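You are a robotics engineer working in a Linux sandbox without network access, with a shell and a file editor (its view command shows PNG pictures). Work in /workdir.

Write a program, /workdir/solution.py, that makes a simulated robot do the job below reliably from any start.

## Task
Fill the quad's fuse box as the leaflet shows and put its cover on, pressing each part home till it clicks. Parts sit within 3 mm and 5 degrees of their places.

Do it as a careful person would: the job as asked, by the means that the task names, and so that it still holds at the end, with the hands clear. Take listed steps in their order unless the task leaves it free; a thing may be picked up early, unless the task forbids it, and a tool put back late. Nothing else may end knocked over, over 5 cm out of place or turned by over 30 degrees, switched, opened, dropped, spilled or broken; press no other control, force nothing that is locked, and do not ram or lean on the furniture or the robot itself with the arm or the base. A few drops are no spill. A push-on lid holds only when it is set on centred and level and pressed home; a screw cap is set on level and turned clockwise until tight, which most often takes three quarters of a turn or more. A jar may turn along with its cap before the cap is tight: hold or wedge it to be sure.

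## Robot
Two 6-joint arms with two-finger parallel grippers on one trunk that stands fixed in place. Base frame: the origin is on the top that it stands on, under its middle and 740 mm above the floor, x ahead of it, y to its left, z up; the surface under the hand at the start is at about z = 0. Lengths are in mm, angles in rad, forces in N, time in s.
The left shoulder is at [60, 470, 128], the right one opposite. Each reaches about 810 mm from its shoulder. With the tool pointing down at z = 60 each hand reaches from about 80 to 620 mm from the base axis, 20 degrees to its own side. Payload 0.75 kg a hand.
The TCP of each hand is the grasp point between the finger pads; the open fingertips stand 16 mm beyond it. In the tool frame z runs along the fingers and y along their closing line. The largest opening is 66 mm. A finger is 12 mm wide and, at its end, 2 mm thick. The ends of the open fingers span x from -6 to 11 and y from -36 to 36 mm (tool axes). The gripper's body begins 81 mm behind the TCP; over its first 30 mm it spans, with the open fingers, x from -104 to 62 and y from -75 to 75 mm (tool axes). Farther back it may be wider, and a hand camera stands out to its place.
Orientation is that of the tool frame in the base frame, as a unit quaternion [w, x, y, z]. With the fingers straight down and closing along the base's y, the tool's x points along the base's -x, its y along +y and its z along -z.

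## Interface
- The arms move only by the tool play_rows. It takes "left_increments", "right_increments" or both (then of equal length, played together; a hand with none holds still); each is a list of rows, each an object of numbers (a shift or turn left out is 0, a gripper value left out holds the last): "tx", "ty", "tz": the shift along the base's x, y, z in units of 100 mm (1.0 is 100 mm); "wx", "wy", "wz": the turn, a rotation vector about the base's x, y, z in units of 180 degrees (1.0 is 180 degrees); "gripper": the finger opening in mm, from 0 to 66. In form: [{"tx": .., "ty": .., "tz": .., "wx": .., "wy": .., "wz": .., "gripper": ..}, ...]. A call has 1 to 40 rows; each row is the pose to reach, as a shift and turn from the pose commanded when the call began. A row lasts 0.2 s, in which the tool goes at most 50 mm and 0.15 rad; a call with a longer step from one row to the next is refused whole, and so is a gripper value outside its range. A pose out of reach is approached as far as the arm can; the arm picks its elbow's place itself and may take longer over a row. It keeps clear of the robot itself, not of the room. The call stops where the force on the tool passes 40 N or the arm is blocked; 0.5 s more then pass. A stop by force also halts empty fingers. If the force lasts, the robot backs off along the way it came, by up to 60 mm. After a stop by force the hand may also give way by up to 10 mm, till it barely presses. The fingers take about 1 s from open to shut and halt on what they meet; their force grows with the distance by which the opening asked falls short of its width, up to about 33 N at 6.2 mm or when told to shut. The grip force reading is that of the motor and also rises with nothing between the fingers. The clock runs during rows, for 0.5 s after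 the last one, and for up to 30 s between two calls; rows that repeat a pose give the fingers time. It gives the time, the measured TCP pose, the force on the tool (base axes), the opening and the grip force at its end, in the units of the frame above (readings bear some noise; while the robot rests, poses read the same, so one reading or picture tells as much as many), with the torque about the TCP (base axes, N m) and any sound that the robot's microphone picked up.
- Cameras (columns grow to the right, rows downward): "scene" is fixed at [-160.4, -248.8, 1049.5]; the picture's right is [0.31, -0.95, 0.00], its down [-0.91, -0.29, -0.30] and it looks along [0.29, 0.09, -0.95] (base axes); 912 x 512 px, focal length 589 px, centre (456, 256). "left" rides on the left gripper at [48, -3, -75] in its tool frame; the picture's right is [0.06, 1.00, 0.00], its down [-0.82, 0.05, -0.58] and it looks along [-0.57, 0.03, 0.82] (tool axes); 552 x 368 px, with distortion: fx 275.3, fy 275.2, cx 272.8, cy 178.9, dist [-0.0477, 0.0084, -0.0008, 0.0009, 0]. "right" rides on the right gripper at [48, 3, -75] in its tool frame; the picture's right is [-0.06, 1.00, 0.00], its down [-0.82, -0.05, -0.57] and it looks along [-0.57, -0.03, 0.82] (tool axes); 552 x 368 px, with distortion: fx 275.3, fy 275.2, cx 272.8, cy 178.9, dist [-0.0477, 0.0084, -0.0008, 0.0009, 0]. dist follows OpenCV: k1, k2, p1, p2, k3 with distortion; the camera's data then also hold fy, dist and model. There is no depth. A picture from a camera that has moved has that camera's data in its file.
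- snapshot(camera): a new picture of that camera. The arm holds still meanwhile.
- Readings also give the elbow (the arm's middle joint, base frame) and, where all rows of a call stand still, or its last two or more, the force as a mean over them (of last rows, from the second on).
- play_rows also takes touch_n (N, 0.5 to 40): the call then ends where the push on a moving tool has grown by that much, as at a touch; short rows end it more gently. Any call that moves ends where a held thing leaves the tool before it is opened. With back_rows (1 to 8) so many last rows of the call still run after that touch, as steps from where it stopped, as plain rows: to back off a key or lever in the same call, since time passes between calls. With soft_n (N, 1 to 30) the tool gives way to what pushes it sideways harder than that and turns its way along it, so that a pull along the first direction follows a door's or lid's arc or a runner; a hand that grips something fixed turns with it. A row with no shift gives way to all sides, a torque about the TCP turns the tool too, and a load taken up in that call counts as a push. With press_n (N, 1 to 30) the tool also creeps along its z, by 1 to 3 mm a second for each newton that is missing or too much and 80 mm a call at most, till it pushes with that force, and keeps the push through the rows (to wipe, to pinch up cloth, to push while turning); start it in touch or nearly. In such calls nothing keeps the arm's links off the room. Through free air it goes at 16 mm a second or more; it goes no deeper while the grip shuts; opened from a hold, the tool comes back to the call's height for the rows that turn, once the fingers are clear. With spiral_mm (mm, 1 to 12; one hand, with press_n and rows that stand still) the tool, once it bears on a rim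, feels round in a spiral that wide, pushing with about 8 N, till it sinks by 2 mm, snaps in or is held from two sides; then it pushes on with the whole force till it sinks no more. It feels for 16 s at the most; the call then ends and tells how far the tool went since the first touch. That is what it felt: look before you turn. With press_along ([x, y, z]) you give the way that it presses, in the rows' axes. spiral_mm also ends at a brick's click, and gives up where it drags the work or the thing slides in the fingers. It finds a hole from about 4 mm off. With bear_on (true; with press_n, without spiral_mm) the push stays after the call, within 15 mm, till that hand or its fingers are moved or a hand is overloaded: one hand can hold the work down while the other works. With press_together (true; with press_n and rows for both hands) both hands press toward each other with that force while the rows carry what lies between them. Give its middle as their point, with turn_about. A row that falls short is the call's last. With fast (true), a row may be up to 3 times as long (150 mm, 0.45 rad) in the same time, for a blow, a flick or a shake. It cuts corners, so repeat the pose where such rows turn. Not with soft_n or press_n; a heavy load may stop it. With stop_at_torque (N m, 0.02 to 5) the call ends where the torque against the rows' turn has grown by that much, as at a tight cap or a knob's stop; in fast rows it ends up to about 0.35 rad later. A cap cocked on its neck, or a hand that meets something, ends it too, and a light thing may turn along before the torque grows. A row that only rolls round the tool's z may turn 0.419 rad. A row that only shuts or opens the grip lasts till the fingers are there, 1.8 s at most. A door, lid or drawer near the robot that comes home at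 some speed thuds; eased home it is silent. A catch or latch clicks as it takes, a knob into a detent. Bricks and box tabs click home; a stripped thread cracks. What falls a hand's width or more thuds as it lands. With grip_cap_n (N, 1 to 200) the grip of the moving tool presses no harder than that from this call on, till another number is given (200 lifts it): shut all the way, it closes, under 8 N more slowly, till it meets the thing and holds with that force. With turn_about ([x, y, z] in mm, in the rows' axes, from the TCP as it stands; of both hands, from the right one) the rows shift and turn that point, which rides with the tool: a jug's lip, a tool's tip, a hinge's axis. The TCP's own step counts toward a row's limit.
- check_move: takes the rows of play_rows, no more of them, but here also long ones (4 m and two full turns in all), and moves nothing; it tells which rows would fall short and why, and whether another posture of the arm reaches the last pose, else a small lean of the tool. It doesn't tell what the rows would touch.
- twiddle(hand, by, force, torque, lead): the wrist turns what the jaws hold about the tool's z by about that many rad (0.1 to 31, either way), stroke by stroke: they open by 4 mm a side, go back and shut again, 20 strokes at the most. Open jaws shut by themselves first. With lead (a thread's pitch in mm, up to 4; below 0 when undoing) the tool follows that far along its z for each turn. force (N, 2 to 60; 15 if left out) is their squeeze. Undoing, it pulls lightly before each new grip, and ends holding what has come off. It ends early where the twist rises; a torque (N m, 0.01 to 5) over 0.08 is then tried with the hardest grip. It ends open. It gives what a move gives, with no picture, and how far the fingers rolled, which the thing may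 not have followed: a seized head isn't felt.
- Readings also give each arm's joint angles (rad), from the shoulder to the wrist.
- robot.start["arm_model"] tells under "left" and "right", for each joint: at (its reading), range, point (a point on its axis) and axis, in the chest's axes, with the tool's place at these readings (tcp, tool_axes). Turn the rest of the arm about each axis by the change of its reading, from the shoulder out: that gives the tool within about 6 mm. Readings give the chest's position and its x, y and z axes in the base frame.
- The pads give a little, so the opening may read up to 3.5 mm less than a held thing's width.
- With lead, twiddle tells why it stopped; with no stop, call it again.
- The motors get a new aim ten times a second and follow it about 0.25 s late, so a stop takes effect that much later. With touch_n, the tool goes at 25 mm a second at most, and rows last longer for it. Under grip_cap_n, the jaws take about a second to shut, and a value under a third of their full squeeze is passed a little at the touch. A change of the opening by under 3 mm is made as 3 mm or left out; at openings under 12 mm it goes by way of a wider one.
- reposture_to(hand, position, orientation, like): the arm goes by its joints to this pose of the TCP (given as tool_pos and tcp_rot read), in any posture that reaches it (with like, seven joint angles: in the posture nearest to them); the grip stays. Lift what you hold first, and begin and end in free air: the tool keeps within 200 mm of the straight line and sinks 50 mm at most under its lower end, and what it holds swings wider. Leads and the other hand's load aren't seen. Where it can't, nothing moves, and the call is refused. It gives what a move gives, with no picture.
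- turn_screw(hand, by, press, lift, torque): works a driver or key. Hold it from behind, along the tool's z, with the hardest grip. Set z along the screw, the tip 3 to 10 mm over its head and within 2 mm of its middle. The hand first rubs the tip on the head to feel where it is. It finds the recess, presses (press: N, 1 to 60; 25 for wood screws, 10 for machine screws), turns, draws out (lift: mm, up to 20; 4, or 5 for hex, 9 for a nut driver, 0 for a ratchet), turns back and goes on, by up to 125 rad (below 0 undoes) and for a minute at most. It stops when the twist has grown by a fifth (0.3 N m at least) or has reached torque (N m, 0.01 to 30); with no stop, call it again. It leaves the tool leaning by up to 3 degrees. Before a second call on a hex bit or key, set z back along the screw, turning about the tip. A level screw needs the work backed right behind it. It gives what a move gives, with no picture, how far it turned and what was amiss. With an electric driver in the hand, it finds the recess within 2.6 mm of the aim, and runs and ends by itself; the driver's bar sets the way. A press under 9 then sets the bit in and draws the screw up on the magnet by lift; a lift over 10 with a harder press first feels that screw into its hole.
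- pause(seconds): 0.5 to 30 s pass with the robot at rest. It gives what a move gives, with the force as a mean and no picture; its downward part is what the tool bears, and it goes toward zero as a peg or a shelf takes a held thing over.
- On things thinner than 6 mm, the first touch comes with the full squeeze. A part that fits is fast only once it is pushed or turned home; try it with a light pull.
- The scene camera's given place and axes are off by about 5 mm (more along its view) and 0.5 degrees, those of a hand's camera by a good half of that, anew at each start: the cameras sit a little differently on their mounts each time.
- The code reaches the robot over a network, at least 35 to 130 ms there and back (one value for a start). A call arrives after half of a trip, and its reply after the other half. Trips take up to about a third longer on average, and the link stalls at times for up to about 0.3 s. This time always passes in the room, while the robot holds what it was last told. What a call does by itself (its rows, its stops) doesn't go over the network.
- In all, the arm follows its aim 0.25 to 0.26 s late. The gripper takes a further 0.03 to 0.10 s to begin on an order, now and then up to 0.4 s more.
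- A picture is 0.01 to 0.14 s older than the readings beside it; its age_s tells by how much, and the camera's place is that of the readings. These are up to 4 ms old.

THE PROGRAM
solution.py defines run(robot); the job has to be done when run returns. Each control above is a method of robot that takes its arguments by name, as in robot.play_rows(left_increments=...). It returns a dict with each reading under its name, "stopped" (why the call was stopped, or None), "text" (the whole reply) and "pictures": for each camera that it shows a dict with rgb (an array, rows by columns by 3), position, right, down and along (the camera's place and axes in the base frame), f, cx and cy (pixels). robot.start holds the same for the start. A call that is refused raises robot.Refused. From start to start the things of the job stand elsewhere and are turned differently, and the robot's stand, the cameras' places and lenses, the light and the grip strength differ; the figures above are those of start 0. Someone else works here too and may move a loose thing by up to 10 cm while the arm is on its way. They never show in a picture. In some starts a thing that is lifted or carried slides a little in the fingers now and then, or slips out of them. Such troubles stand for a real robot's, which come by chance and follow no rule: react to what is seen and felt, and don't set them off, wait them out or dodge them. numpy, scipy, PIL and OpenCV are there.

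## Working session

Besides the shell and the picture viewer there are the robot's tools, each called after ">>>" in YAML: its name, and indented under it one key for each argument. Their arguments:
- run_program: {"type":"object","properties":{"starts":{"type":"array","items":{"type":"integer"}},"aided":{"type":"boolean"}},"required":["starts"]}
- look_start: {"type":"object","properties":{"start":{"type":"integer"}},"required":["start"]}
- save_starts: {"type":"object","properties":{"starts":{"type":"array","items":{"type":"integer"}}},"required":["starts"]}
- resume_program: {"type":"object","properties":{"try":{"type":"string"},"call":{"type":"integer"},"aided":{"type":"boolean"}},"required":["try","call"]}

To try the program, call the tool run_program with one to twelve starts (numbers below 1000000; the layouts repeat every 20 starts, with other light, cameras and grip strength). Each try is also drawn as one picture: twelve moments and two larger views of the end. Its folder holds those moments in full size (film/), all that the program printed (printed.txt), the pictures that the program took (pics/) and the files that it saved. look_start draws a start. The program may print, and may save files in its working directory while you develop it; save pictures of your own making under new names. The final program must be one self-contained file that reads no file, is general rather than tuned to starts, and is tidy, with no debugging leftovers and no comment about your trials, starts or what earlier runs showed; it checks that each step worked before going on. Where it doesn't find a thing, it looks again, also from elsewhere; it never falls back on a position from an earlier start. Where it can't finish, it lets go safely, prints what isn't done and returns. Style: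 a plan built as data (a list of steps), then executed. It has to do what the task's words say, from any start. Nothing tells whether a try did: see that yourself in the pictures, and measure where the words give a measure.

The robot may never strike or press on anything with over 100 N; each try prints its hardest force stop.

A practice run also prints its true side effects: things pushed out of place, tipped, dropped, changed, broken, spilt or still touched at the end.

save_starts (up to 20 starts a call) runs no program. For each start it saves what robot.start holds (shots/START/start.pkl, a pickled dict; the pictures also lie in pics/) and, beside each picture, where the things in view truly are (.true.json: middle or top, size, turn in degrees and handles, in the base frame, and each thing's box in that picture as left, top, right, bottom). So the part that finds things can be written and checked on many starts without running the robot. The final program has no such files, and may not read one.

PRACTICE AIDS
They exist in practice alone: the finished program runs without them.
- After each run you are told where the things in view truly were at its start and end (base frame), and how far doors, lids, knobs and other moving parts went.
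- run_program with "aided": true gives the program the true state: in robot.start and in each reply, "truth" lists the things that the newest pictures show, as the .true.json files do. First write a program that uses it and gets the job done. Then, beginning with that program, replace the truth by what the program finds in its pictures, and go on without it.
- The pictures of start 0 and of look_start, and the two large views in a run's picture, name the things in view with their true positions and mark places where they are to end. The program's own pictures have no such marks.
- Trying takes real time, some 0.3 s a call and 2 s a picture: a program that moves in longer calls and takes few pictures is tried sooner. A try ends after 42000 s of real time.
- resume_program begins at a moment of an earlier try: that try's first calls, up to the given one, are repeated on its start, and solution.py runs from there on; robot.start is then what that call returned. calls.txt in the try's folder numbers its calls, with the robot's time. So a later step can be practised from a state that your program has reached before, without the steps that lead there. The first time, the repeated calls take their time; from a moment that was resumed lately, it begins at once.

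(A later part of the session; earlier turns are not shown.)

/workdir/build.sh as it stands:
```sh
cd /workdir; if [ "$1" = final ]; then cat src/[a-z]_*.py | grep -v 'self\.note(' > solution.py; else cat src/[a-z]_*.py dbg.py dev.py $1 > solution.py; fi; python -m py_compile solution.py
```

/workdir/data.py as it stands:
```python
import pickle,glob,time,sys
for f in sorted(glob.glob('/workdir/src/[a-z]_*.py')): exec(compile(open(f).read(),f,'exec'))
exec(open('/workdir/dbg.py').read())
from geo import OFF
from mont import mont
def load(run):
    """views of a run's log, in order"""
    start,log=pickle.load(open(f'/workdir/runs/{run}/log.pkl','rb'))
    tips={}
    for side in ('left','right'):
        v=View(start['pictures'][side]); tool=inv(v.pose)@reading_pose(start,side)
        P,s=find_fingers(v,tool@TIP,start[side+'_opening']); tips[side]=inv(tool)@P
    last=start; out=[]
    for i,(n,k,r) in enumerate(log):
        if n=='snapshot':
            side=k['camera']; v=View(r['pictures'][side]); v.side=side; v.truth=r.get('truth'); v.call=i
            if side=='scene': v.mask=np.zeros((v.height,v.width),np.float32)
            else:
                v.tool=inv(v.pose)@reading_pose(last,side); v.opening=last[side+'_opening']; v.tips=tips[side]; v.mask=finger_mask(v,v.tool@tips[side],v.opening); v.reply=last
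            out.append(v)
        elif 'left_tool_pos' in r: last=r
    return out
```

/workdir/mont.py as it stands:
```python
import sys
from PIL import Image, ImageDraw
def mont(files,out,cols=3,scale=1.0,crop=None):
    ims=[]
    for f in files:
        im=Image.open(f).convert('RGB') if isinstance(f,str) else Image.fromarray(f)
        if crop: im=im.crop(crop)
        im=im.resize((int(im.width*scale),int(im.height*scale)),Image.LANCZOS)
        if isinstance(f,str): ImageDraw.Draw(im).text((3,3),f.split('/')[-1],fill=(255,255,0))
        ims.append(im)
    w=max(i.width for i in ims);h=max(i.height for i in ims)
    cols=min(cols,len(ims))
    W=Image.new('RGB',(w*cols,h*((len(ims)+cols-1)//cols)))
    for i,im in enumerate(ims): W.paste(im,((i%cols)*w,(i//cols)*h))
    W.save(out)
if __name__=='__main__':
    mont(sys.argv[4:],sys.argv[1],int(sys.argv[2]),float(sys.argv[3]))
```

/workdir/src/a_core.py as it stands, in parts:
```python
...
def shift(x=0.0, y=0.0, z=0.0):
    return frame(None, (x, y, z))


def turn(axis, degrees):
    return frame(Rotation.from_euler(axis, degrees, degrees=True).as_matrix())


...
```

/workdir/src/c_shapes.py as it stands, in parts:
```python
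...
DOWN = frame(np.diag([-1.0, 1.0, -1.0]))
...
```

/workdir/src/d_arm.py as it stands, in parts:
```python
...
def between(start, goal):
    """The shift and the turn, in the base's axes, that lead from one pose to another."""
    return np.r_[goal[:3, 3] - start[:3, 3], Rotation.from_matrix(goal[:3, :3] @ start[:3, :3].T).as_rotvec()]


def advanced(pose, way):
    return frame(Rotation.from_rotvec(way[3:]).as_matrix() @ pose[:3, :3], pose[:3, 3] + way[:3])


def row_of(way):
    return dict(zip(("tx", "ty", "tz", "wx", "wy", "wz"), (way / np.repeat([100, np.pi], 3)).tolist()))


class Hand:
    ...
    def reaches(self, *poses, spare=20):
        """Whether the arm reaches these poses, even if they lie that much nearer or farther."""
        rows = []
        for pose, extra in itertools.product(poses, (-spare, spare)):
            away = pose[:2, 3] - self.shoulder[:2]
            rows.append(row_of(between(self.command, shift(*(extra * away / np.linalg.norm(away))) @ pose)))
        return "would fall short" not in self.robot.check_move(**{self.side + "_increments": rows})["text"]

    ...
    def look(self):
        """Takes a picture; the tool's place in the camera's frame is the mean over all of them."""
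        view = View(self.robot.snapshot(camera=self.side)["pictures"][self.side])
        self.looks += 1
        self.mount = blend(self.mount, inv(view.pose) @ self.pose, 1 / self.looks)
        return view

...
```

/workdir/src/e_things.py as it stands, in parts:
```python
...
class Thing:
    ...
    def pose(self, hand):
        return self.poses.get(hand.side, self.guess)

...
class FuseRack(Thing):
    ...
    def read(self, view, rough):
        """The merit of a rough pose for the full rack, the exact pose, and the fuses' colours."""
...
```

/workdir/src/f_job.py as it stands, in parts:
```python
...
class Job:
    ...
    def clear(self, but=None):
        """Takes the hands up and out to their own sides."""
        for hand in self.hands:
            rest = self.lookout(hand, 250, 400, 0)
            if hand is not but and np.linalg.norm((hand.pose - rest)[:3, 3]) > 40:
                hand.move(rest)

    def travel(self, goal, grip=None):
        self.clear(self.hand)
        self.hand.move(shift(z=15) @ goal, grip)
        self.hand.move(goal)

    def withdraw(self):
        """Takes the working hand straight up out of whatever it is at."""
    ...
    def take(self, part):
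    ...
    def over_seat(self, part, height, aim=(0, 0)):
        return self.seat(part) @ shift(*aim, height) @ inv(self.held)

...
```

View /workdir/v/a.png

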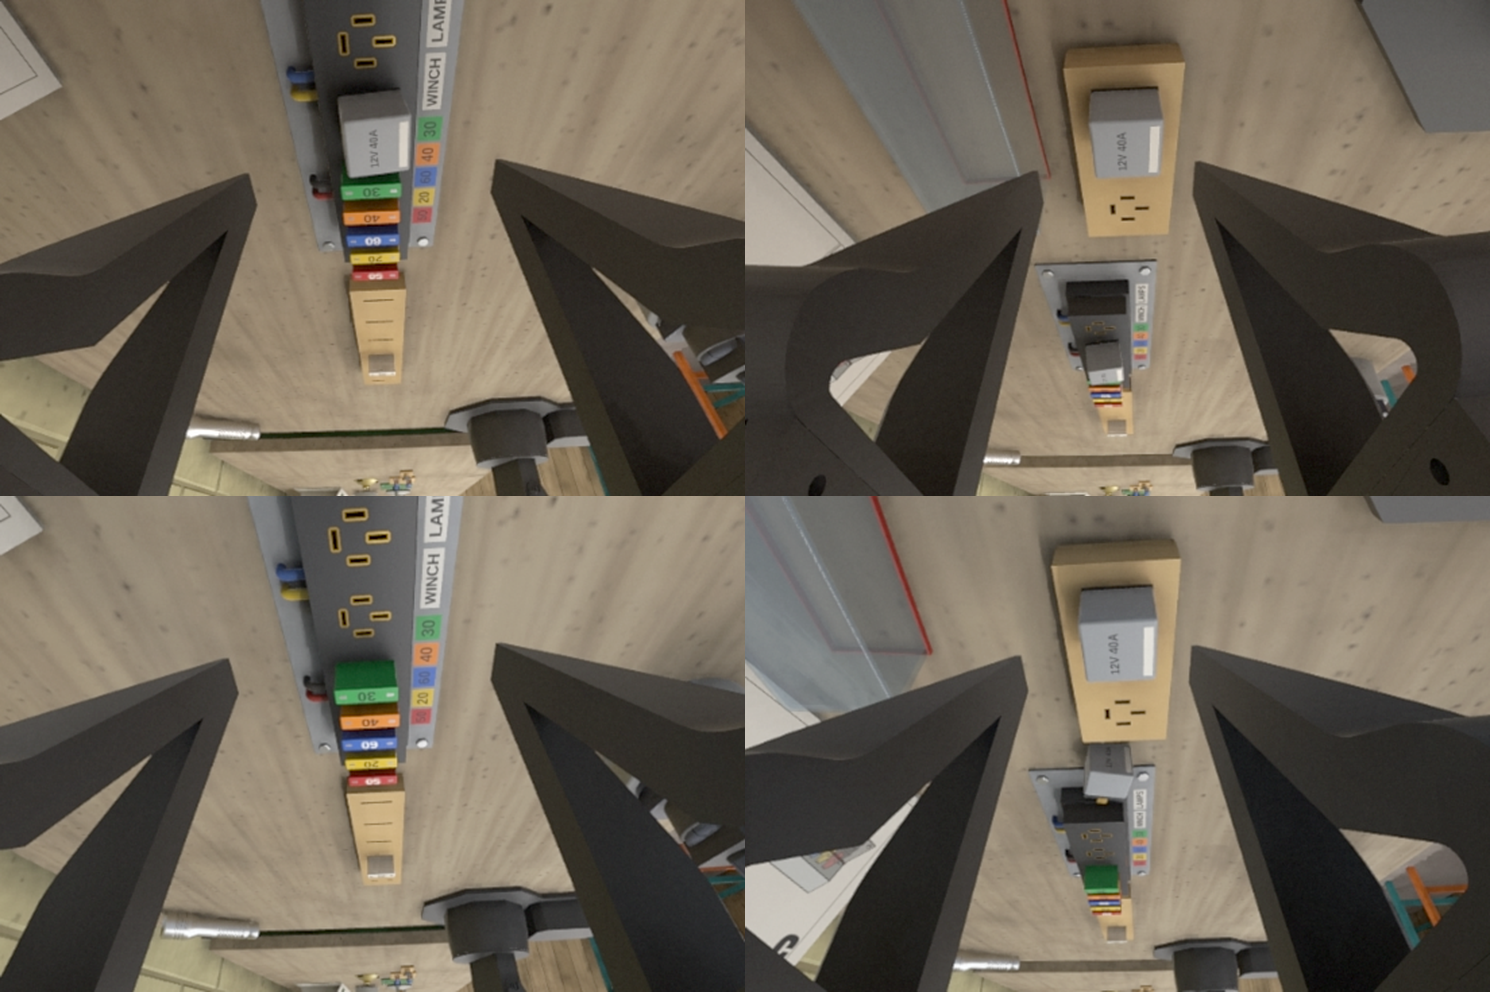

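```bash
cd /workdir; python - <<'E'
import pickle,numpy as np
start,log=pickle.load(open('runs/027_start1019/log.pkl','rb'))
for t in start['truth']:
    if 'relay' in t['name'] or 'leaf' in t['name']: print(t)
print(start['arm_model']['right']['range'])
print([t['name'] for t in start['truth']])
E
cat geo.py | head -20; cat fin.py; python - <<'E'
import glob,json
names={}
for f in glob.glob('/workdir/shots/*/pics/*.true.json')+glob.glob('/workdir/shots/*/*.true.json'):
    d=json.load(open(f)); d=d if isinstance(d,list) else d.get('things',d)
    for t in d:
        names.setdefault(t['name'],set()).add(tuple(int(round(x/25)*25) for x in (t.get('centre') or t.get('top'))[:2]))
for k,v in names.items(): print(k,sorted(v)[:14])
E
```

```text
{'name': 'cube relay', 'centre': [103.0, -281.0, 26.0], 'size': [28.0, 28.0, 36.0], 'yaw': -90.0, 'tilt': 0, 'foot_top_z': [8.0, 44.0]}
{'name': 'cube relay', 'centre': [103.0, -339.0, 26.0], 'size': [28.0, 28.0, 36.0], 'yaw': -90.0, 'tilt': 0, 'foot_top_z': [8.0, 44.0]}
{'name': 'fuse box leaflet', 'centre': [381.0, -296.0, 133.0], 'size': [420.0, 193.0, 265.0], 'yaw': -99.0, 'tilt': 0, 'foot_top_z': [0.0, 265.0]}
[[-3.05433, 3.05433], [-1.81514, 1.22173], [0.0, 0.0], [0.03491, 3.10669], [-3.05433, 3.05433], [-1.8326, 2.19911], [-3.05433, 3.05433]]
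['yellow maxi fuse', 'green maxi fuse', 'orange maxi fuse', 'red maxi fuse', 'blue maxi fuse', 'cube relay', 'cube relay', 'clear fuse cover', 'fuse box leaflet', 'white maxi fuse', 'flashlight']
import numpy as np, pickle, cv2
from scipy.spatial.transform import Rotation as Rot
def camR(p):
    R=np.array([p['right'],p['down'],p['along']],float).T
    u,_,vt=np.linalg.svd(R); return u@vt
def proj(p,P,R=None,t=None):
    R=camR(p) if R is None else R; t=np.array(p['position']) if t is None else t
    c=(np.asarray(P,float)-t)@R
    x=c[...,0]/c[...,2]; y=c[...,1]/c[...,2]
    if 'dist' in p:
        k1,k2,p1,p2,k3=p['dist']; r2=x*x+y*y; k=1+k1*r2+k2*r2*r2+k3*r2**3
        x,y=x*k+2*p1*x*y+p2*(r2+2*x*x), y*k+p1*(r2+2*y*y)+2*p2*x*y
    return np.stack([p['f']*x+p['cx'],p.get('fy',p['f'])*y+p['cy']],-1)
def rect(p,x0,x1,y0,y1,z,s=4,R=None,t=None):
    xs=np.arange(x1,x0,-1/s); ys=np.arange(y1,y0,-1/s)
    X,Y=np.meshgrid(xs,ys,indexing='ij')
    uv=proj(p,np.stack([X,Y,X*0+z],-1),R,t).astype(np.float32)
    return cv2.remap(np.ascontiguousarray(p['rgb']),uv[...,0],uv[...,1],cv2.INTER_CUBIC)
def start(s): return pickle.load(open(f'/workdir/shots/{s}/start.pkl','rb'))
OFF={s:(0,0) for s in range(20)}; OFF[5]=(100,0)
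import pickle,sys,glob,numpy as np
for d in sorted(glob.glob(f'runs/{sys.argv[1]}_*')):
    start,log=pickle.load(open(d+'/log.pkl','rb')); last={}
    for n,k,r in log:
        for t in r.get('truth') or []:
            key=t['name'].split()[0]
            if key=='cube': key+=str(int(round((t['centre'][1]+(50 if t['centre'][0]>240 else 0)+129)/34))) if t['centre'][2]<45 and t['centre'][1]>-230 else 'x'
            last[key]=t
    print(d[5:],' '.join(f"{k[:3]}{t['tilt']}" for k,t in last.items() if k not in('white','fuse','flashlight','cubex')))
yellow maxi fuse [(125, 100), (225, 100), (275, 50)]
green maxi fuse [(125, 225), (225, 225), (275, 175)]
orange maxi fuse [(125, 50), (225, 50), (275, 0)]
red maxi fuse [(125, 150), (225, 150), (275, 100)]
blue maxi fuse [(125, 250), (225, 250), (275, 200)]
cube relay [(100, -350), (100, -275), (200, -350), (200, -275), (250, -400), (250, -325)]
clear fuse cover [(175, -325), (200, -375), (200, -325), (200, -300), (200, -275), (225, -375), (250, -350), (250, -325), (275, -350), (325, -450), (325, -425), (325, -400), (325, -375)]
fuse box leaflet [(375, -350), (375, -325), (375, -300), (400, -375), (400, -350), (400, -325), (425, -350), (425, -325), (450, -325), (500, -350), (525, -400), (550, -400), (550, -375)]
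white maxi fuse [(125, 175), (225, 175), (275, 125)]
flashlight [(450, 475)]
```

```bash
cd /workdir; cat > t_drop.py <<'E'

def _drop(job, part):
    rng=np.random.default_rng(int(os.getcwd().split('start')[-1])*2+len(part.name)%2+(part.name[0]=='w'))
    job.take(part); hand=job.hand
    goal=shift(z=15)@job.over_seat(part,63)
    start,way=hand.pose,between(hand.pose,goal)
    n=9; parts=np.arange(1,n+1)/n
    rows=[row_of(between(hand.command,advanced(advanced(start,way*p**2*(3-2*p)),hand.lag))) for p in parts]
    k=int(rng.integers(0,7)); rows[k]['gripper']=34.
    hand.take(job.robot.play_rows(**{hand.side+'_increments':rows})); hand.command=hand.pose; hand.slack=np.zeros(6); hand.least_opening=0
    job.held=None
    job.withdraw()
    tr=[t for t in hand.reply['truth'] if 'relay' in t['name']]
    job.clear(); r=job.robot.snapshot(camera='scene')
    tr=[t for t in r['truth'] if 'relay' in t['name']]
    print('drop',k,[(t['centre'],t['tilt'],t['yaw']) for t in tr])
    mid=(job.box.pose(hand)[:3,3]+job.sources['relays'].pose(hand)[:3,3])/2
    for dx,dy,z in ((20,-20,200),(40,-60,150)):
        job.travel(shift(mid[0]+dx,mid[1]+dy,z)@turn('z',90)@DOWN,66); hand.look()
    new=[t for t in tr if not any(np.linalg.norm(np.subtract(t['centre'],o))<6 for o in SEEN) and (abs(t['centre'][2]-26)>1 or t['tilt'])]
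    for t in new[:1]:
        SEEN.append(t['centre'])
        for yaw,z in ((90,110),(45,85)):
            p=shift(t['centre'][0],t['centre'][1],z)@turn('z',yaw)@DOWN@shift(x=12)
            if hand.reaches(p,spare=2): job.travel(p,50); hand.look()
SEEN=[]
_plan=plan
def plan():
    s=_plan()
    return [s[0],s[2]]+[(a,_drop,c) for a,b,c in s[8:10]]+[s[-1]]
E
sh build.sh t_drop.py
```

```text
(no output)
```

>>> run_program:
  starts: [1020,1021,1025,1031,1022,1023,1024,1032]
  aided: true

```text
start 1020: the program ran to its end; ended at 115 s after 95 calls; force stops 0; side effects: none; picture: runs/029_start1020/film.png
truly, at the start (base frame, mm): yellow maxi fuse middle [128.0, 100.0, 23.0], turned -90.0 degrees; green maxi fuse middle [128.0, 220.0, 23.0], turned -90.0 degrees; orange maxi fuse middle [128.0, 60.0, 23.0], turned -90.0 degrees; red maxi fuse middle [128.0, 140.0, 23.0], turned -90.0 degrees; blue maxi fuse middle [128.0, 260.0, 23.0], turned -90.0 degrees; cube relay middle [103.0, -281.0, 26.0], turned -90.0 degrees; cube relay middle [103.0, -339.0, 26.0], turned -90.0 degrees; clear fuse cover middle [194.0, -312.0, 23.0], turned -105.0 degrees; fuse box leaflet middle [396.0, -359.0, 133.0], turned -79.0 degrees; white maxi fuse middle [128.0, 180.0, 23.0], turned -90.0 degrees; flashlight middle [438.0, 485.0, 22.0], turned -35.0 degrees
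truly, at the end (base frame, mm): yellow maxi fuse middle [128.0, 100.0, 23.0], turned -90.0 degrees; green maxi fuse middle [128.0, 220.0, 23.0], turned -90.0 degrees; orange maxi fuse middle [128.0, 60.0, 23.0], turned -90.0 degrees; red maxi fuse middle [128.0, 140.0, 23.0], turned -90.0 degrees; blue maxi fuse middle [128.0, 260.0, 23.0], turned -90.0 degrees; cube relay middle [66.0, -230.0, 14.0], turned -90.0 degrees; cube relay middle [151.0, -314.0, 18.0], turned 174.0 degrees; clear fuse cover middle [229.0, -352.0, 23.0], turned -103.0 degrees; fuse box leaflet middle [396.0, -359.0, 133.0], turned -79.0 degrees; flashlight middle [438.0, 485.0, 22.0], turned -35.0 degrees; white maxi fuse middle [128.0, 180.0, 23.0], turned -90.0 degrees
drop 4 [([66.0, -230.0, 14.0], 90, -90.0), ([103.0, -339.0, 26.0], 0, -90.0)]
drop 3 [([66.0, -230.0, 14.0], 90, -90.0), ([151.0, -314.0, 18.0], 180, 174.0)]
The fuse box is filled and covered.
MB 230 cpu 18

start 1021: the program ran to its end; ended at 115 s after 96 calls; force stops 0; side effects: none; picture: runs/029_start1021/film.png
truly, at the start (base frame, mm): yellow maxi fuse middle [128.0, 100.0, 23.0], turned -90.0 degrees; green maxi fuse middle [128.0, 220.0, 23.0], turned -90.0 degrees; orange maxi fuse middle [128.0, 60.0, 23.0], turned -90.0 degrees; red maxi fuse middle [128.0, 140.0, 23.0], turned -90.0 degrees; blue maxi fuse middle [128.0, 260.0, 23.0], turned -90.0 degrees; cube relay middle [103.0, -281.0, 26.0], turned -90.0 degrees; cube relay middle [103.0, -339.0, 26.0], turned -90.0 degrees; clear fuse cover middle [215.0, -375.0, 23.0], turned -84.0 degrees; fuse box leaflet middle [383.0, -355.0, 133.0], turned -84.0 degrees; white maxi fuse middle [128.0, 180.0, 23.0], turned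 -90.0 degrees; flashlight middle [438.0, 485.0, 22.0], turned -35.0 degrees
truly, at the end (base frame, mm): yellow maxi fuse middle [128.0, 100.0, 23.0], turned -90.0 degrees; green maxi fuse middle [128.0, 220.0, 23.0], turned -90.0 degrees; orange maxi fuse middle [128.0, 60.0, 23.0], turned -90.0 degrees; red maxi fuse middle [128.0, 140.0, 23.0], turned -90.0 degrees; blue maxi fuse middle [128.0, 260.0, 23.0], turned -90.0 degrees; cube relay middle [112.0, -237.0, 14.0], turned 161.0 degrees; cube relay middle [169.0, -351.0, 14.0], turned -130.0 degrees; clear fuse cover middle [218.0, -375.0, 23.0], turned -86.0 degrees; fuse box leaflet middle [383.0, -355.0, 133.0], turned -84.0 degrees; flashlight middle [438.0, 485.0, 22.0], turned -35.0 degrees; white maxi fuse middle [128.0, 180.0, 23.0], turned -90.0 degrees
drop 3 [([112.0, -237.0, 14.0], 90, 161.0), ([103.0, -339.0, 26.0], 0, -90.0)]
drop 2 [([112.0, -237.0, 14.0], 90, 161.0), ([169.0, -351.0, 14.0], 90, -130.0)]
The fuse box is filled and covered.
MB 230 cpu 19

start 1025: the program ran to its end; ended at 120 s after 81 calls; force stops 0; side effects: none; picture: runs/029_start1025/film.png
truly, at the start (base frame, mm): yellow maxi fuse middle [228.0, 100.0, 23.0], turned -90.0 degrees; green maxi fuse middle [228.0, 220.0, 23.0], turned -90.0 degrees; orange maxi fuse middle [228.0, 60.0, 23.0], turned -90.0 degrees; red maxi fuse middle [228.0, 140.0, 23.0], turned -90.0 degrees; blue maxi fuse middle [228.0, 260.0, 23.0], turned -90.0 degrees; cube relay middle [203.0, -281.0, 26.0], turned -90.0 degrees; cube relay middle [203.0, -339.0, 26.0], turned -90.0 degrees; clear fuse cover middle [274.0, -357.0, 23.0], turned -98.0 degrees; white maxi fuse middle [228.0, 180.0, 23.0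], turned -90.0 degrees; fuse box leaflet middle [502.0, -354.0, 133.0], turned -79.0 degrees
truly, at the end (base frame, mm): yellow maxi fuse middle [228.0, 100.0, 23.0], turned -90.0 degrees; green maxi fuse middle [228.0, 220.0, 23.0], turned -90.0 degrees; orange maxi fuse middle [228.0, 60.0, 23.0], turned -90.0 degrees; red maxi fuse middle [228.0, 140.0, 23.0], turned -90.0 degrees; blue maxi fuse middle [228.0, 260.0, 23.0], turned -90.0 degrees; cube relay middle [120.0, -260.0, 14.0], turned -148.0 degrees; cube relay middle [148.0, -174.0, 14.0], turned -33.0 degrees; clear fuse cover middle [274.0, -357.0, 23.0], turned -98.0 degrees; fuse box leaflet middle [502.0, -354.0, 133.0], turned -79.0 degrees; white maxi fuse middle [228.0, 180.0, 23.0], turned -90.0 degrees; flashlight middle [538.0, 485.0, 22.0], turned -35.0 degrees
drop 1 [([124.0, -260.0, 14.0], 90, -144.0), ([203.0, -339.0, 26.0], 0, -90.0)]
drop 3 [([120.0, -260.0, 14.0], 90, -148.0), ([148.0, -174.0, 14.0], 90, -33.0)]
The fuse box is filled and covered.
MB 230 cpu 19

start 1031: the program ran to its end; ended at 120 s after 79 calls; force stops 0; side effects: none; picture: runs/029_start1031/film.png
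truly, at the start (base frame, mm): yellow maxi fuse middle [278.0, 50.0, 23.0], turned -90.0 degrees; green maxi fuse middle [278.0, 170.0, 23.0], turned -90.0 degrees; orange maxi fuse middle [278.0, 10.0, 23.0], turned -90.0 degrees; red maxi fuse middle [278.0, 90.0, 23.0], turned -90.0 degrees; blue maxi fuse middle [278.0, 210.0, 23.0], turned -90.0 degrees; cube relay middle [253.0, -331.0, 26.0], turned -90.0 degrees; cube relay middle [253.0, -389.0, 26.0], turned -90.0 degrees; clear fuse cover middle [335.0, -393.0, 23.0], turned -84.0 degrees; white maxi fuse middle [278.0, 130.0, 23.0], turned -90.0 degrees; fuse box leaflet middle [559.0, -379.0, 133.0], turned -106.0 degrees
truly, at the end (base frame, mm): yellow maxi fuse middle [278.0, 50.0, 23.0], turned -90.0 degrees; green maxi fuse middle [278.0, 170.0, 23.0], turned -90.0 degrees; orange maxi fuse middle [278.0, 10.0, 23.0], turned -90.0 degrees; red maxi fuse middle [278.0, 90.0, 23.0], turned -90.0 degrees; blue maxi fuse middle [278.0, 210.0, 23.0], turned -90.0 degrees; cube relay middle [261.0, -265.0, 16.0], turned 90.0 degrees; cube relay middle [254.0, -390.0, 26.0], turned -90.0 degrees; clear fuse cover middle [335.0, -393.0, 23.0], turned -84.0 degrees; fuse box leaflet middle [559.0, -379.0, 133.0], turned -106.0 degrees; white maxi fuse middle [278.0, 130.0, 23.0], turned -90.0 degrees
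drop 3 [([261.0, -265.0, 16.0], 96, 90.0), ([253.0, -389.0, 26.0], 0, -90.0)]
drop 0 [([261.0, -265.0, 16.0], 96, 90.0), ([254.0, -390.0, 26.0], 0, -90.0)]
The fuse box is filled and covered.
MB 230 cpu 24

start 1022: the program ran to its end; ended at 119 s after 92 calls; force stops 0; side effects: none; picture: runs/029_start1022/film.png
truly, at the start (base frame, mm): yellow maxi fuse middle [128.0, 100.0, 23.0], turned -90.0 degrees; green maxi fuse middle [128.0, 220.0, 23.0], turned -90.0 degrees; orange maxi fuse middle [128.0, 60.0, 23.0], turned -90.0 degrees; red maxi fuse middle [128.0, 140.0, 23.0], turned -90.0 degrees; blue maxi fuse middle [128.0, 260.0, 23.0], turned -90.0 degrees; cube relay middle [103.0, -281.0, 26.0], turned -90.0 degrees; cube relay middle [103.0, -339.0, 26.0], turned -90.0 degrees; clear fuse cover middle [212.0, -307.0, 23.0], turned -95.0 degrees; fuse box leaflet middle [412.0, -336.0, 133.0], turned -76.0 degrees; white maxi fuse middle [128.0, 180.0, 23.0], turned -90.0 degrees; flashlight middle [438.0, 485.0, 22.0], turned -35.0 degrees
truly, at the end (base frame, mm): 
drop 1 [([22.0, -297.0, 14.0], 90, -114.0), ([103.0, -339.0, 26.0], 0, -90.0)]
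drop 0 []
The fuse box is filled and covered.
MB 230 cpu 21

start 1023: the program ran to its end; ended at 128 s after 105 calls; force stops 0; side effects: none; picture: runs/029_start1023/film.png
truly, at the start (base frame, mm): yellow maxi fuse middle [128.0, 100.0, 23.0], turned -90.0 degrees; green maxi fuse middle [128.0, 220.0, 23.0], turned -90.0 degrees; orange maxi fuse middle [128.0, 60.0, 23.0], turned -90.0 degrees; red maxi fuse middle [128.0, 140.0, 23.0], turned -90.0 degrees; blue maxi fuse middle [128.0, 260.0, 23.0], turned -90.0 degrees; cube relay middle [103.0, -281.0, 26.0], turned -90.0 degrees; cube relay middle [103.0, -339.0, 26.0], turned -90.0 degrees; clear fuse cover middle [197.0, -316.0, 23.0], turned -91.0 degrees; fuse box leaflet middle [404.0, -342.0, 133.0], turned -82.0 degrees; white maxi fuse middle [128.0, 180.0, 23.0], turned -90.0 degrees; flashlight middle [438.0, 485.0, 22.0], turned -35.0 degrees
truly, at the end (base frame, mm): yellow maxi fuse middle [128.0, 100.0, 23.0], turned -90.0 degrees; green maxi fuse middle [128.0, 220.0, 23.0], turned -90.0 degrees; orange maxi fuse middle [128.0, 60.0, 23.0], turned -90.0 degrees; red maxi fuse middle [128.0, 140.0, 23.0], turned -90.0 degrees; blue maxi fuse middle [128.0, 260.0, 23.0], turned -90.0 degrees; cube relay middle [-85.0, -220.0, 14.0], turned -112.0 degrees; cube relay middle [108.0, -324.0, 37.0], turned -91.0 degrees; clear fuse cover middle [197.0, -316.0, 23.0], turned -91.0 degrees; fuse box leaflet middle [404.0, -342.0, 133.0], turned -82.0 degrees; flashlight middle [438.0, 485.0, 22.0], turned -35.0 degrees; white maxi fuse middle [128.0, 180.0, 23.0], turned -90.0 degrees
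drop 6 [([-85.0, -220.0, 14.0], 90, -112.0), ([103.0, -339.0, 26.0], 0, -90.0)]
drop 2 [([-85.0, -220.0, 14.0], 90, -112.0), ([108.0, -324.0, 37.0], 0, -91.0)]
The fuse box is filled and covered.
MB 230 cpu 21

start 1024: the program ran to its end; ended at 110 s after 84 calls; force stops 0; side effects: none; picture: runs/029_start1024/film.png
truly, at the start (base frame, mm): yellow maxi fuse middle [128.0, 100.0, 23.0], turned -90.0 degrees; green maxi fuse middle [128.0, 220.0, 23.0], turned -90.0 degrees; orange maxi fuse middle [128.0, 60.0, 23.0], turned -90.0 degrees; red maxi fuse middle [128.0, 140.0, 23.0], turned -90.0 degrees; blue maxi fuse middle [128.0, 260.0, 23.0], turned -90.0 degrees; cube relay middle [103.0, -281.0, 26.0], turned -90.0 degrees; cube relay middle [103.0, -339.0, 26.0], turned -90.0 degrees; clear fuse cover middle [209.0, -307.0, 23.0], turned -77.0 degrees; fuse box leaflet middle [423.0, -333.0, 133.0], turned -78.0 degrees; white maxi fuse middle [128.0, 180.0, 23.0], turned -90.0 degrees; flashlight middle [438.0, 485.0, 22.0], turned -35.0 degrees
truly, at the end (base frame, mm): 
drop 2 []
drop 0 []
The fuse box is filled and covered.
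MB 230 cpu 21

start 1032: the program ran to its end; ended at 113 s after 84 calls; force stops 0; side effects: none; picture: runs/029_start1032/film.png
truly, at the start (base frame, mm): yellow maxi fuse middle [278.0, 50.0, 23.0], turned -90.0 degrees; green maxi fuse middle [278.0, 170.0, 23.0], turned -90.0 degrees; orange maxi fuse middle [278.0, 10.0, 23.0], turned -90.0 degrees; red maxi fuse middle [278.0, 90.0, 23.0], turned -90.0 degrees; blue maxi fuse middle [278.0, 210.0, 23.0], turned -90.0 degrees; cube relay middle [253.0, -331.0, 26.0], turned -90.0 degrees; cube relay middle [253.0, -389.0, 26.0], turned -90.0 degrees; clear fuse cover middle [330.0, -445.0, 23.0], turned -93.0 degrees; white maxi fuse middle [278.0, 130.0, 23.0], turned -90.0 degrees; fuse box leaflet middle [531.0, -395.0, 133.0], turned -83.0 degrees
truly, at the end (base frame, mm): yellow maxi fuse middle [278.0, 50.0, 23.0], turned -90.0 degrees; green maxi fuse middle [278.0, 170.0, 23.0], turned -90.0 degrees; orange maxi fuse middle [278.0, 10.0, 23.0], turned -90.0 degrees; red maxi fuse middle [278.0, 90.0, 23.0], turned -90.0 degrees; blue maxi fuse middle [278.0, 210.0, 23.0], turned -90.0 degrees; cube relay middle [349.0, -330.0, 18.0], turned -70.0 degrees; cube relay middle [301.0, -439.0, 18.0], turned 139.0 degrees; clear fuse cover middle [357.0, -521.0, 23.0], turned -95.0 degrees; fuse box leaflet middle [531.0, -395.0, 133.0], turned -83.0 degrees; white maxi fuse middle [278.0, 130.0, 23.0], turned -90.0 degrees
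drop 6 [([349.0, -330.0, 18.0], 180, -70.0), ([253.0, -389.0, 26.0], 0, -90.0)]
drop 1 [([349.0, -330.0, 18.0], 180, -70.0), ([301.0, -439.0, 18.0], 180, 139.0)]
The fuse box is filled and covered.
MB 230 cpu 19
```

```bash
cd /workdir; python - <<'E'
exec(open('data.py').read())
ims=[];sc=[]
for r in sorted(glob.glob('runs/029_*')):
    vs=load(r[5:]); out=[]
    for i,v in enumerate(vs):
        if v.side=='scene' and v.call>20: out.append((v.call,'S'))
        elif v.side!='scene' and out and abs(v.opening-50)<1.5: out.append((v.call,'c')); ims.append((255*(v.rgb/255.)**.7).astype(np.uint8)[20:330,90:460])
    sc.append((255*(vs[-1].rgb/255.)**.7).astype(np.uint8))
    print(r,out)
mont(ims[:20],'v/a.png',5,1.0); mont([sc[i] for i in (0,4,5,6)],'v/b.png',2,1)
E
```

```text
runs/029_start1020 [(25, 'S'), (35, 'c'), (39, 'c'), (78, 'S'), (88, 'c'), (92, 'c'), (94, 'S')]
runs/029_start1021 [(25, 'S'), (35, 'c'), (39, 'c'), (79, 'S'), (89, 'c'), (93, 'c'), (95, 'S')]
runs/029_start1022 [(29, 'S'), (39, 'c'), (43, 'c'), (83, 'S'), (91, 'S')]
runs/029_start1023 [(34, 'S'), (44, 'c'), (48, 'c'), (88, 'S'), (98, 'c'), (102, 'c'), (104, 'S')]
runs/029_start1024 [(30, 'S'), (75, 'S'), (83, 'S')]
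runs/029_start1025 [(26, 'S'), (36, 'c'), (40, 'c'), (64, 'S'), (74, 'c'), (78, 'c'), (80, 'S')]
runs/029_start1031 [(33, 'S'), (43, 'c'), (47, 'c'), (70, 'S'), (78, 'S')]
runs/029_start1032 [(30, 'S'), (40, 'c'), (44, 'c'), (67, 'S'), (77, 'c'), (81, 'c'), (83, 'S')]
```

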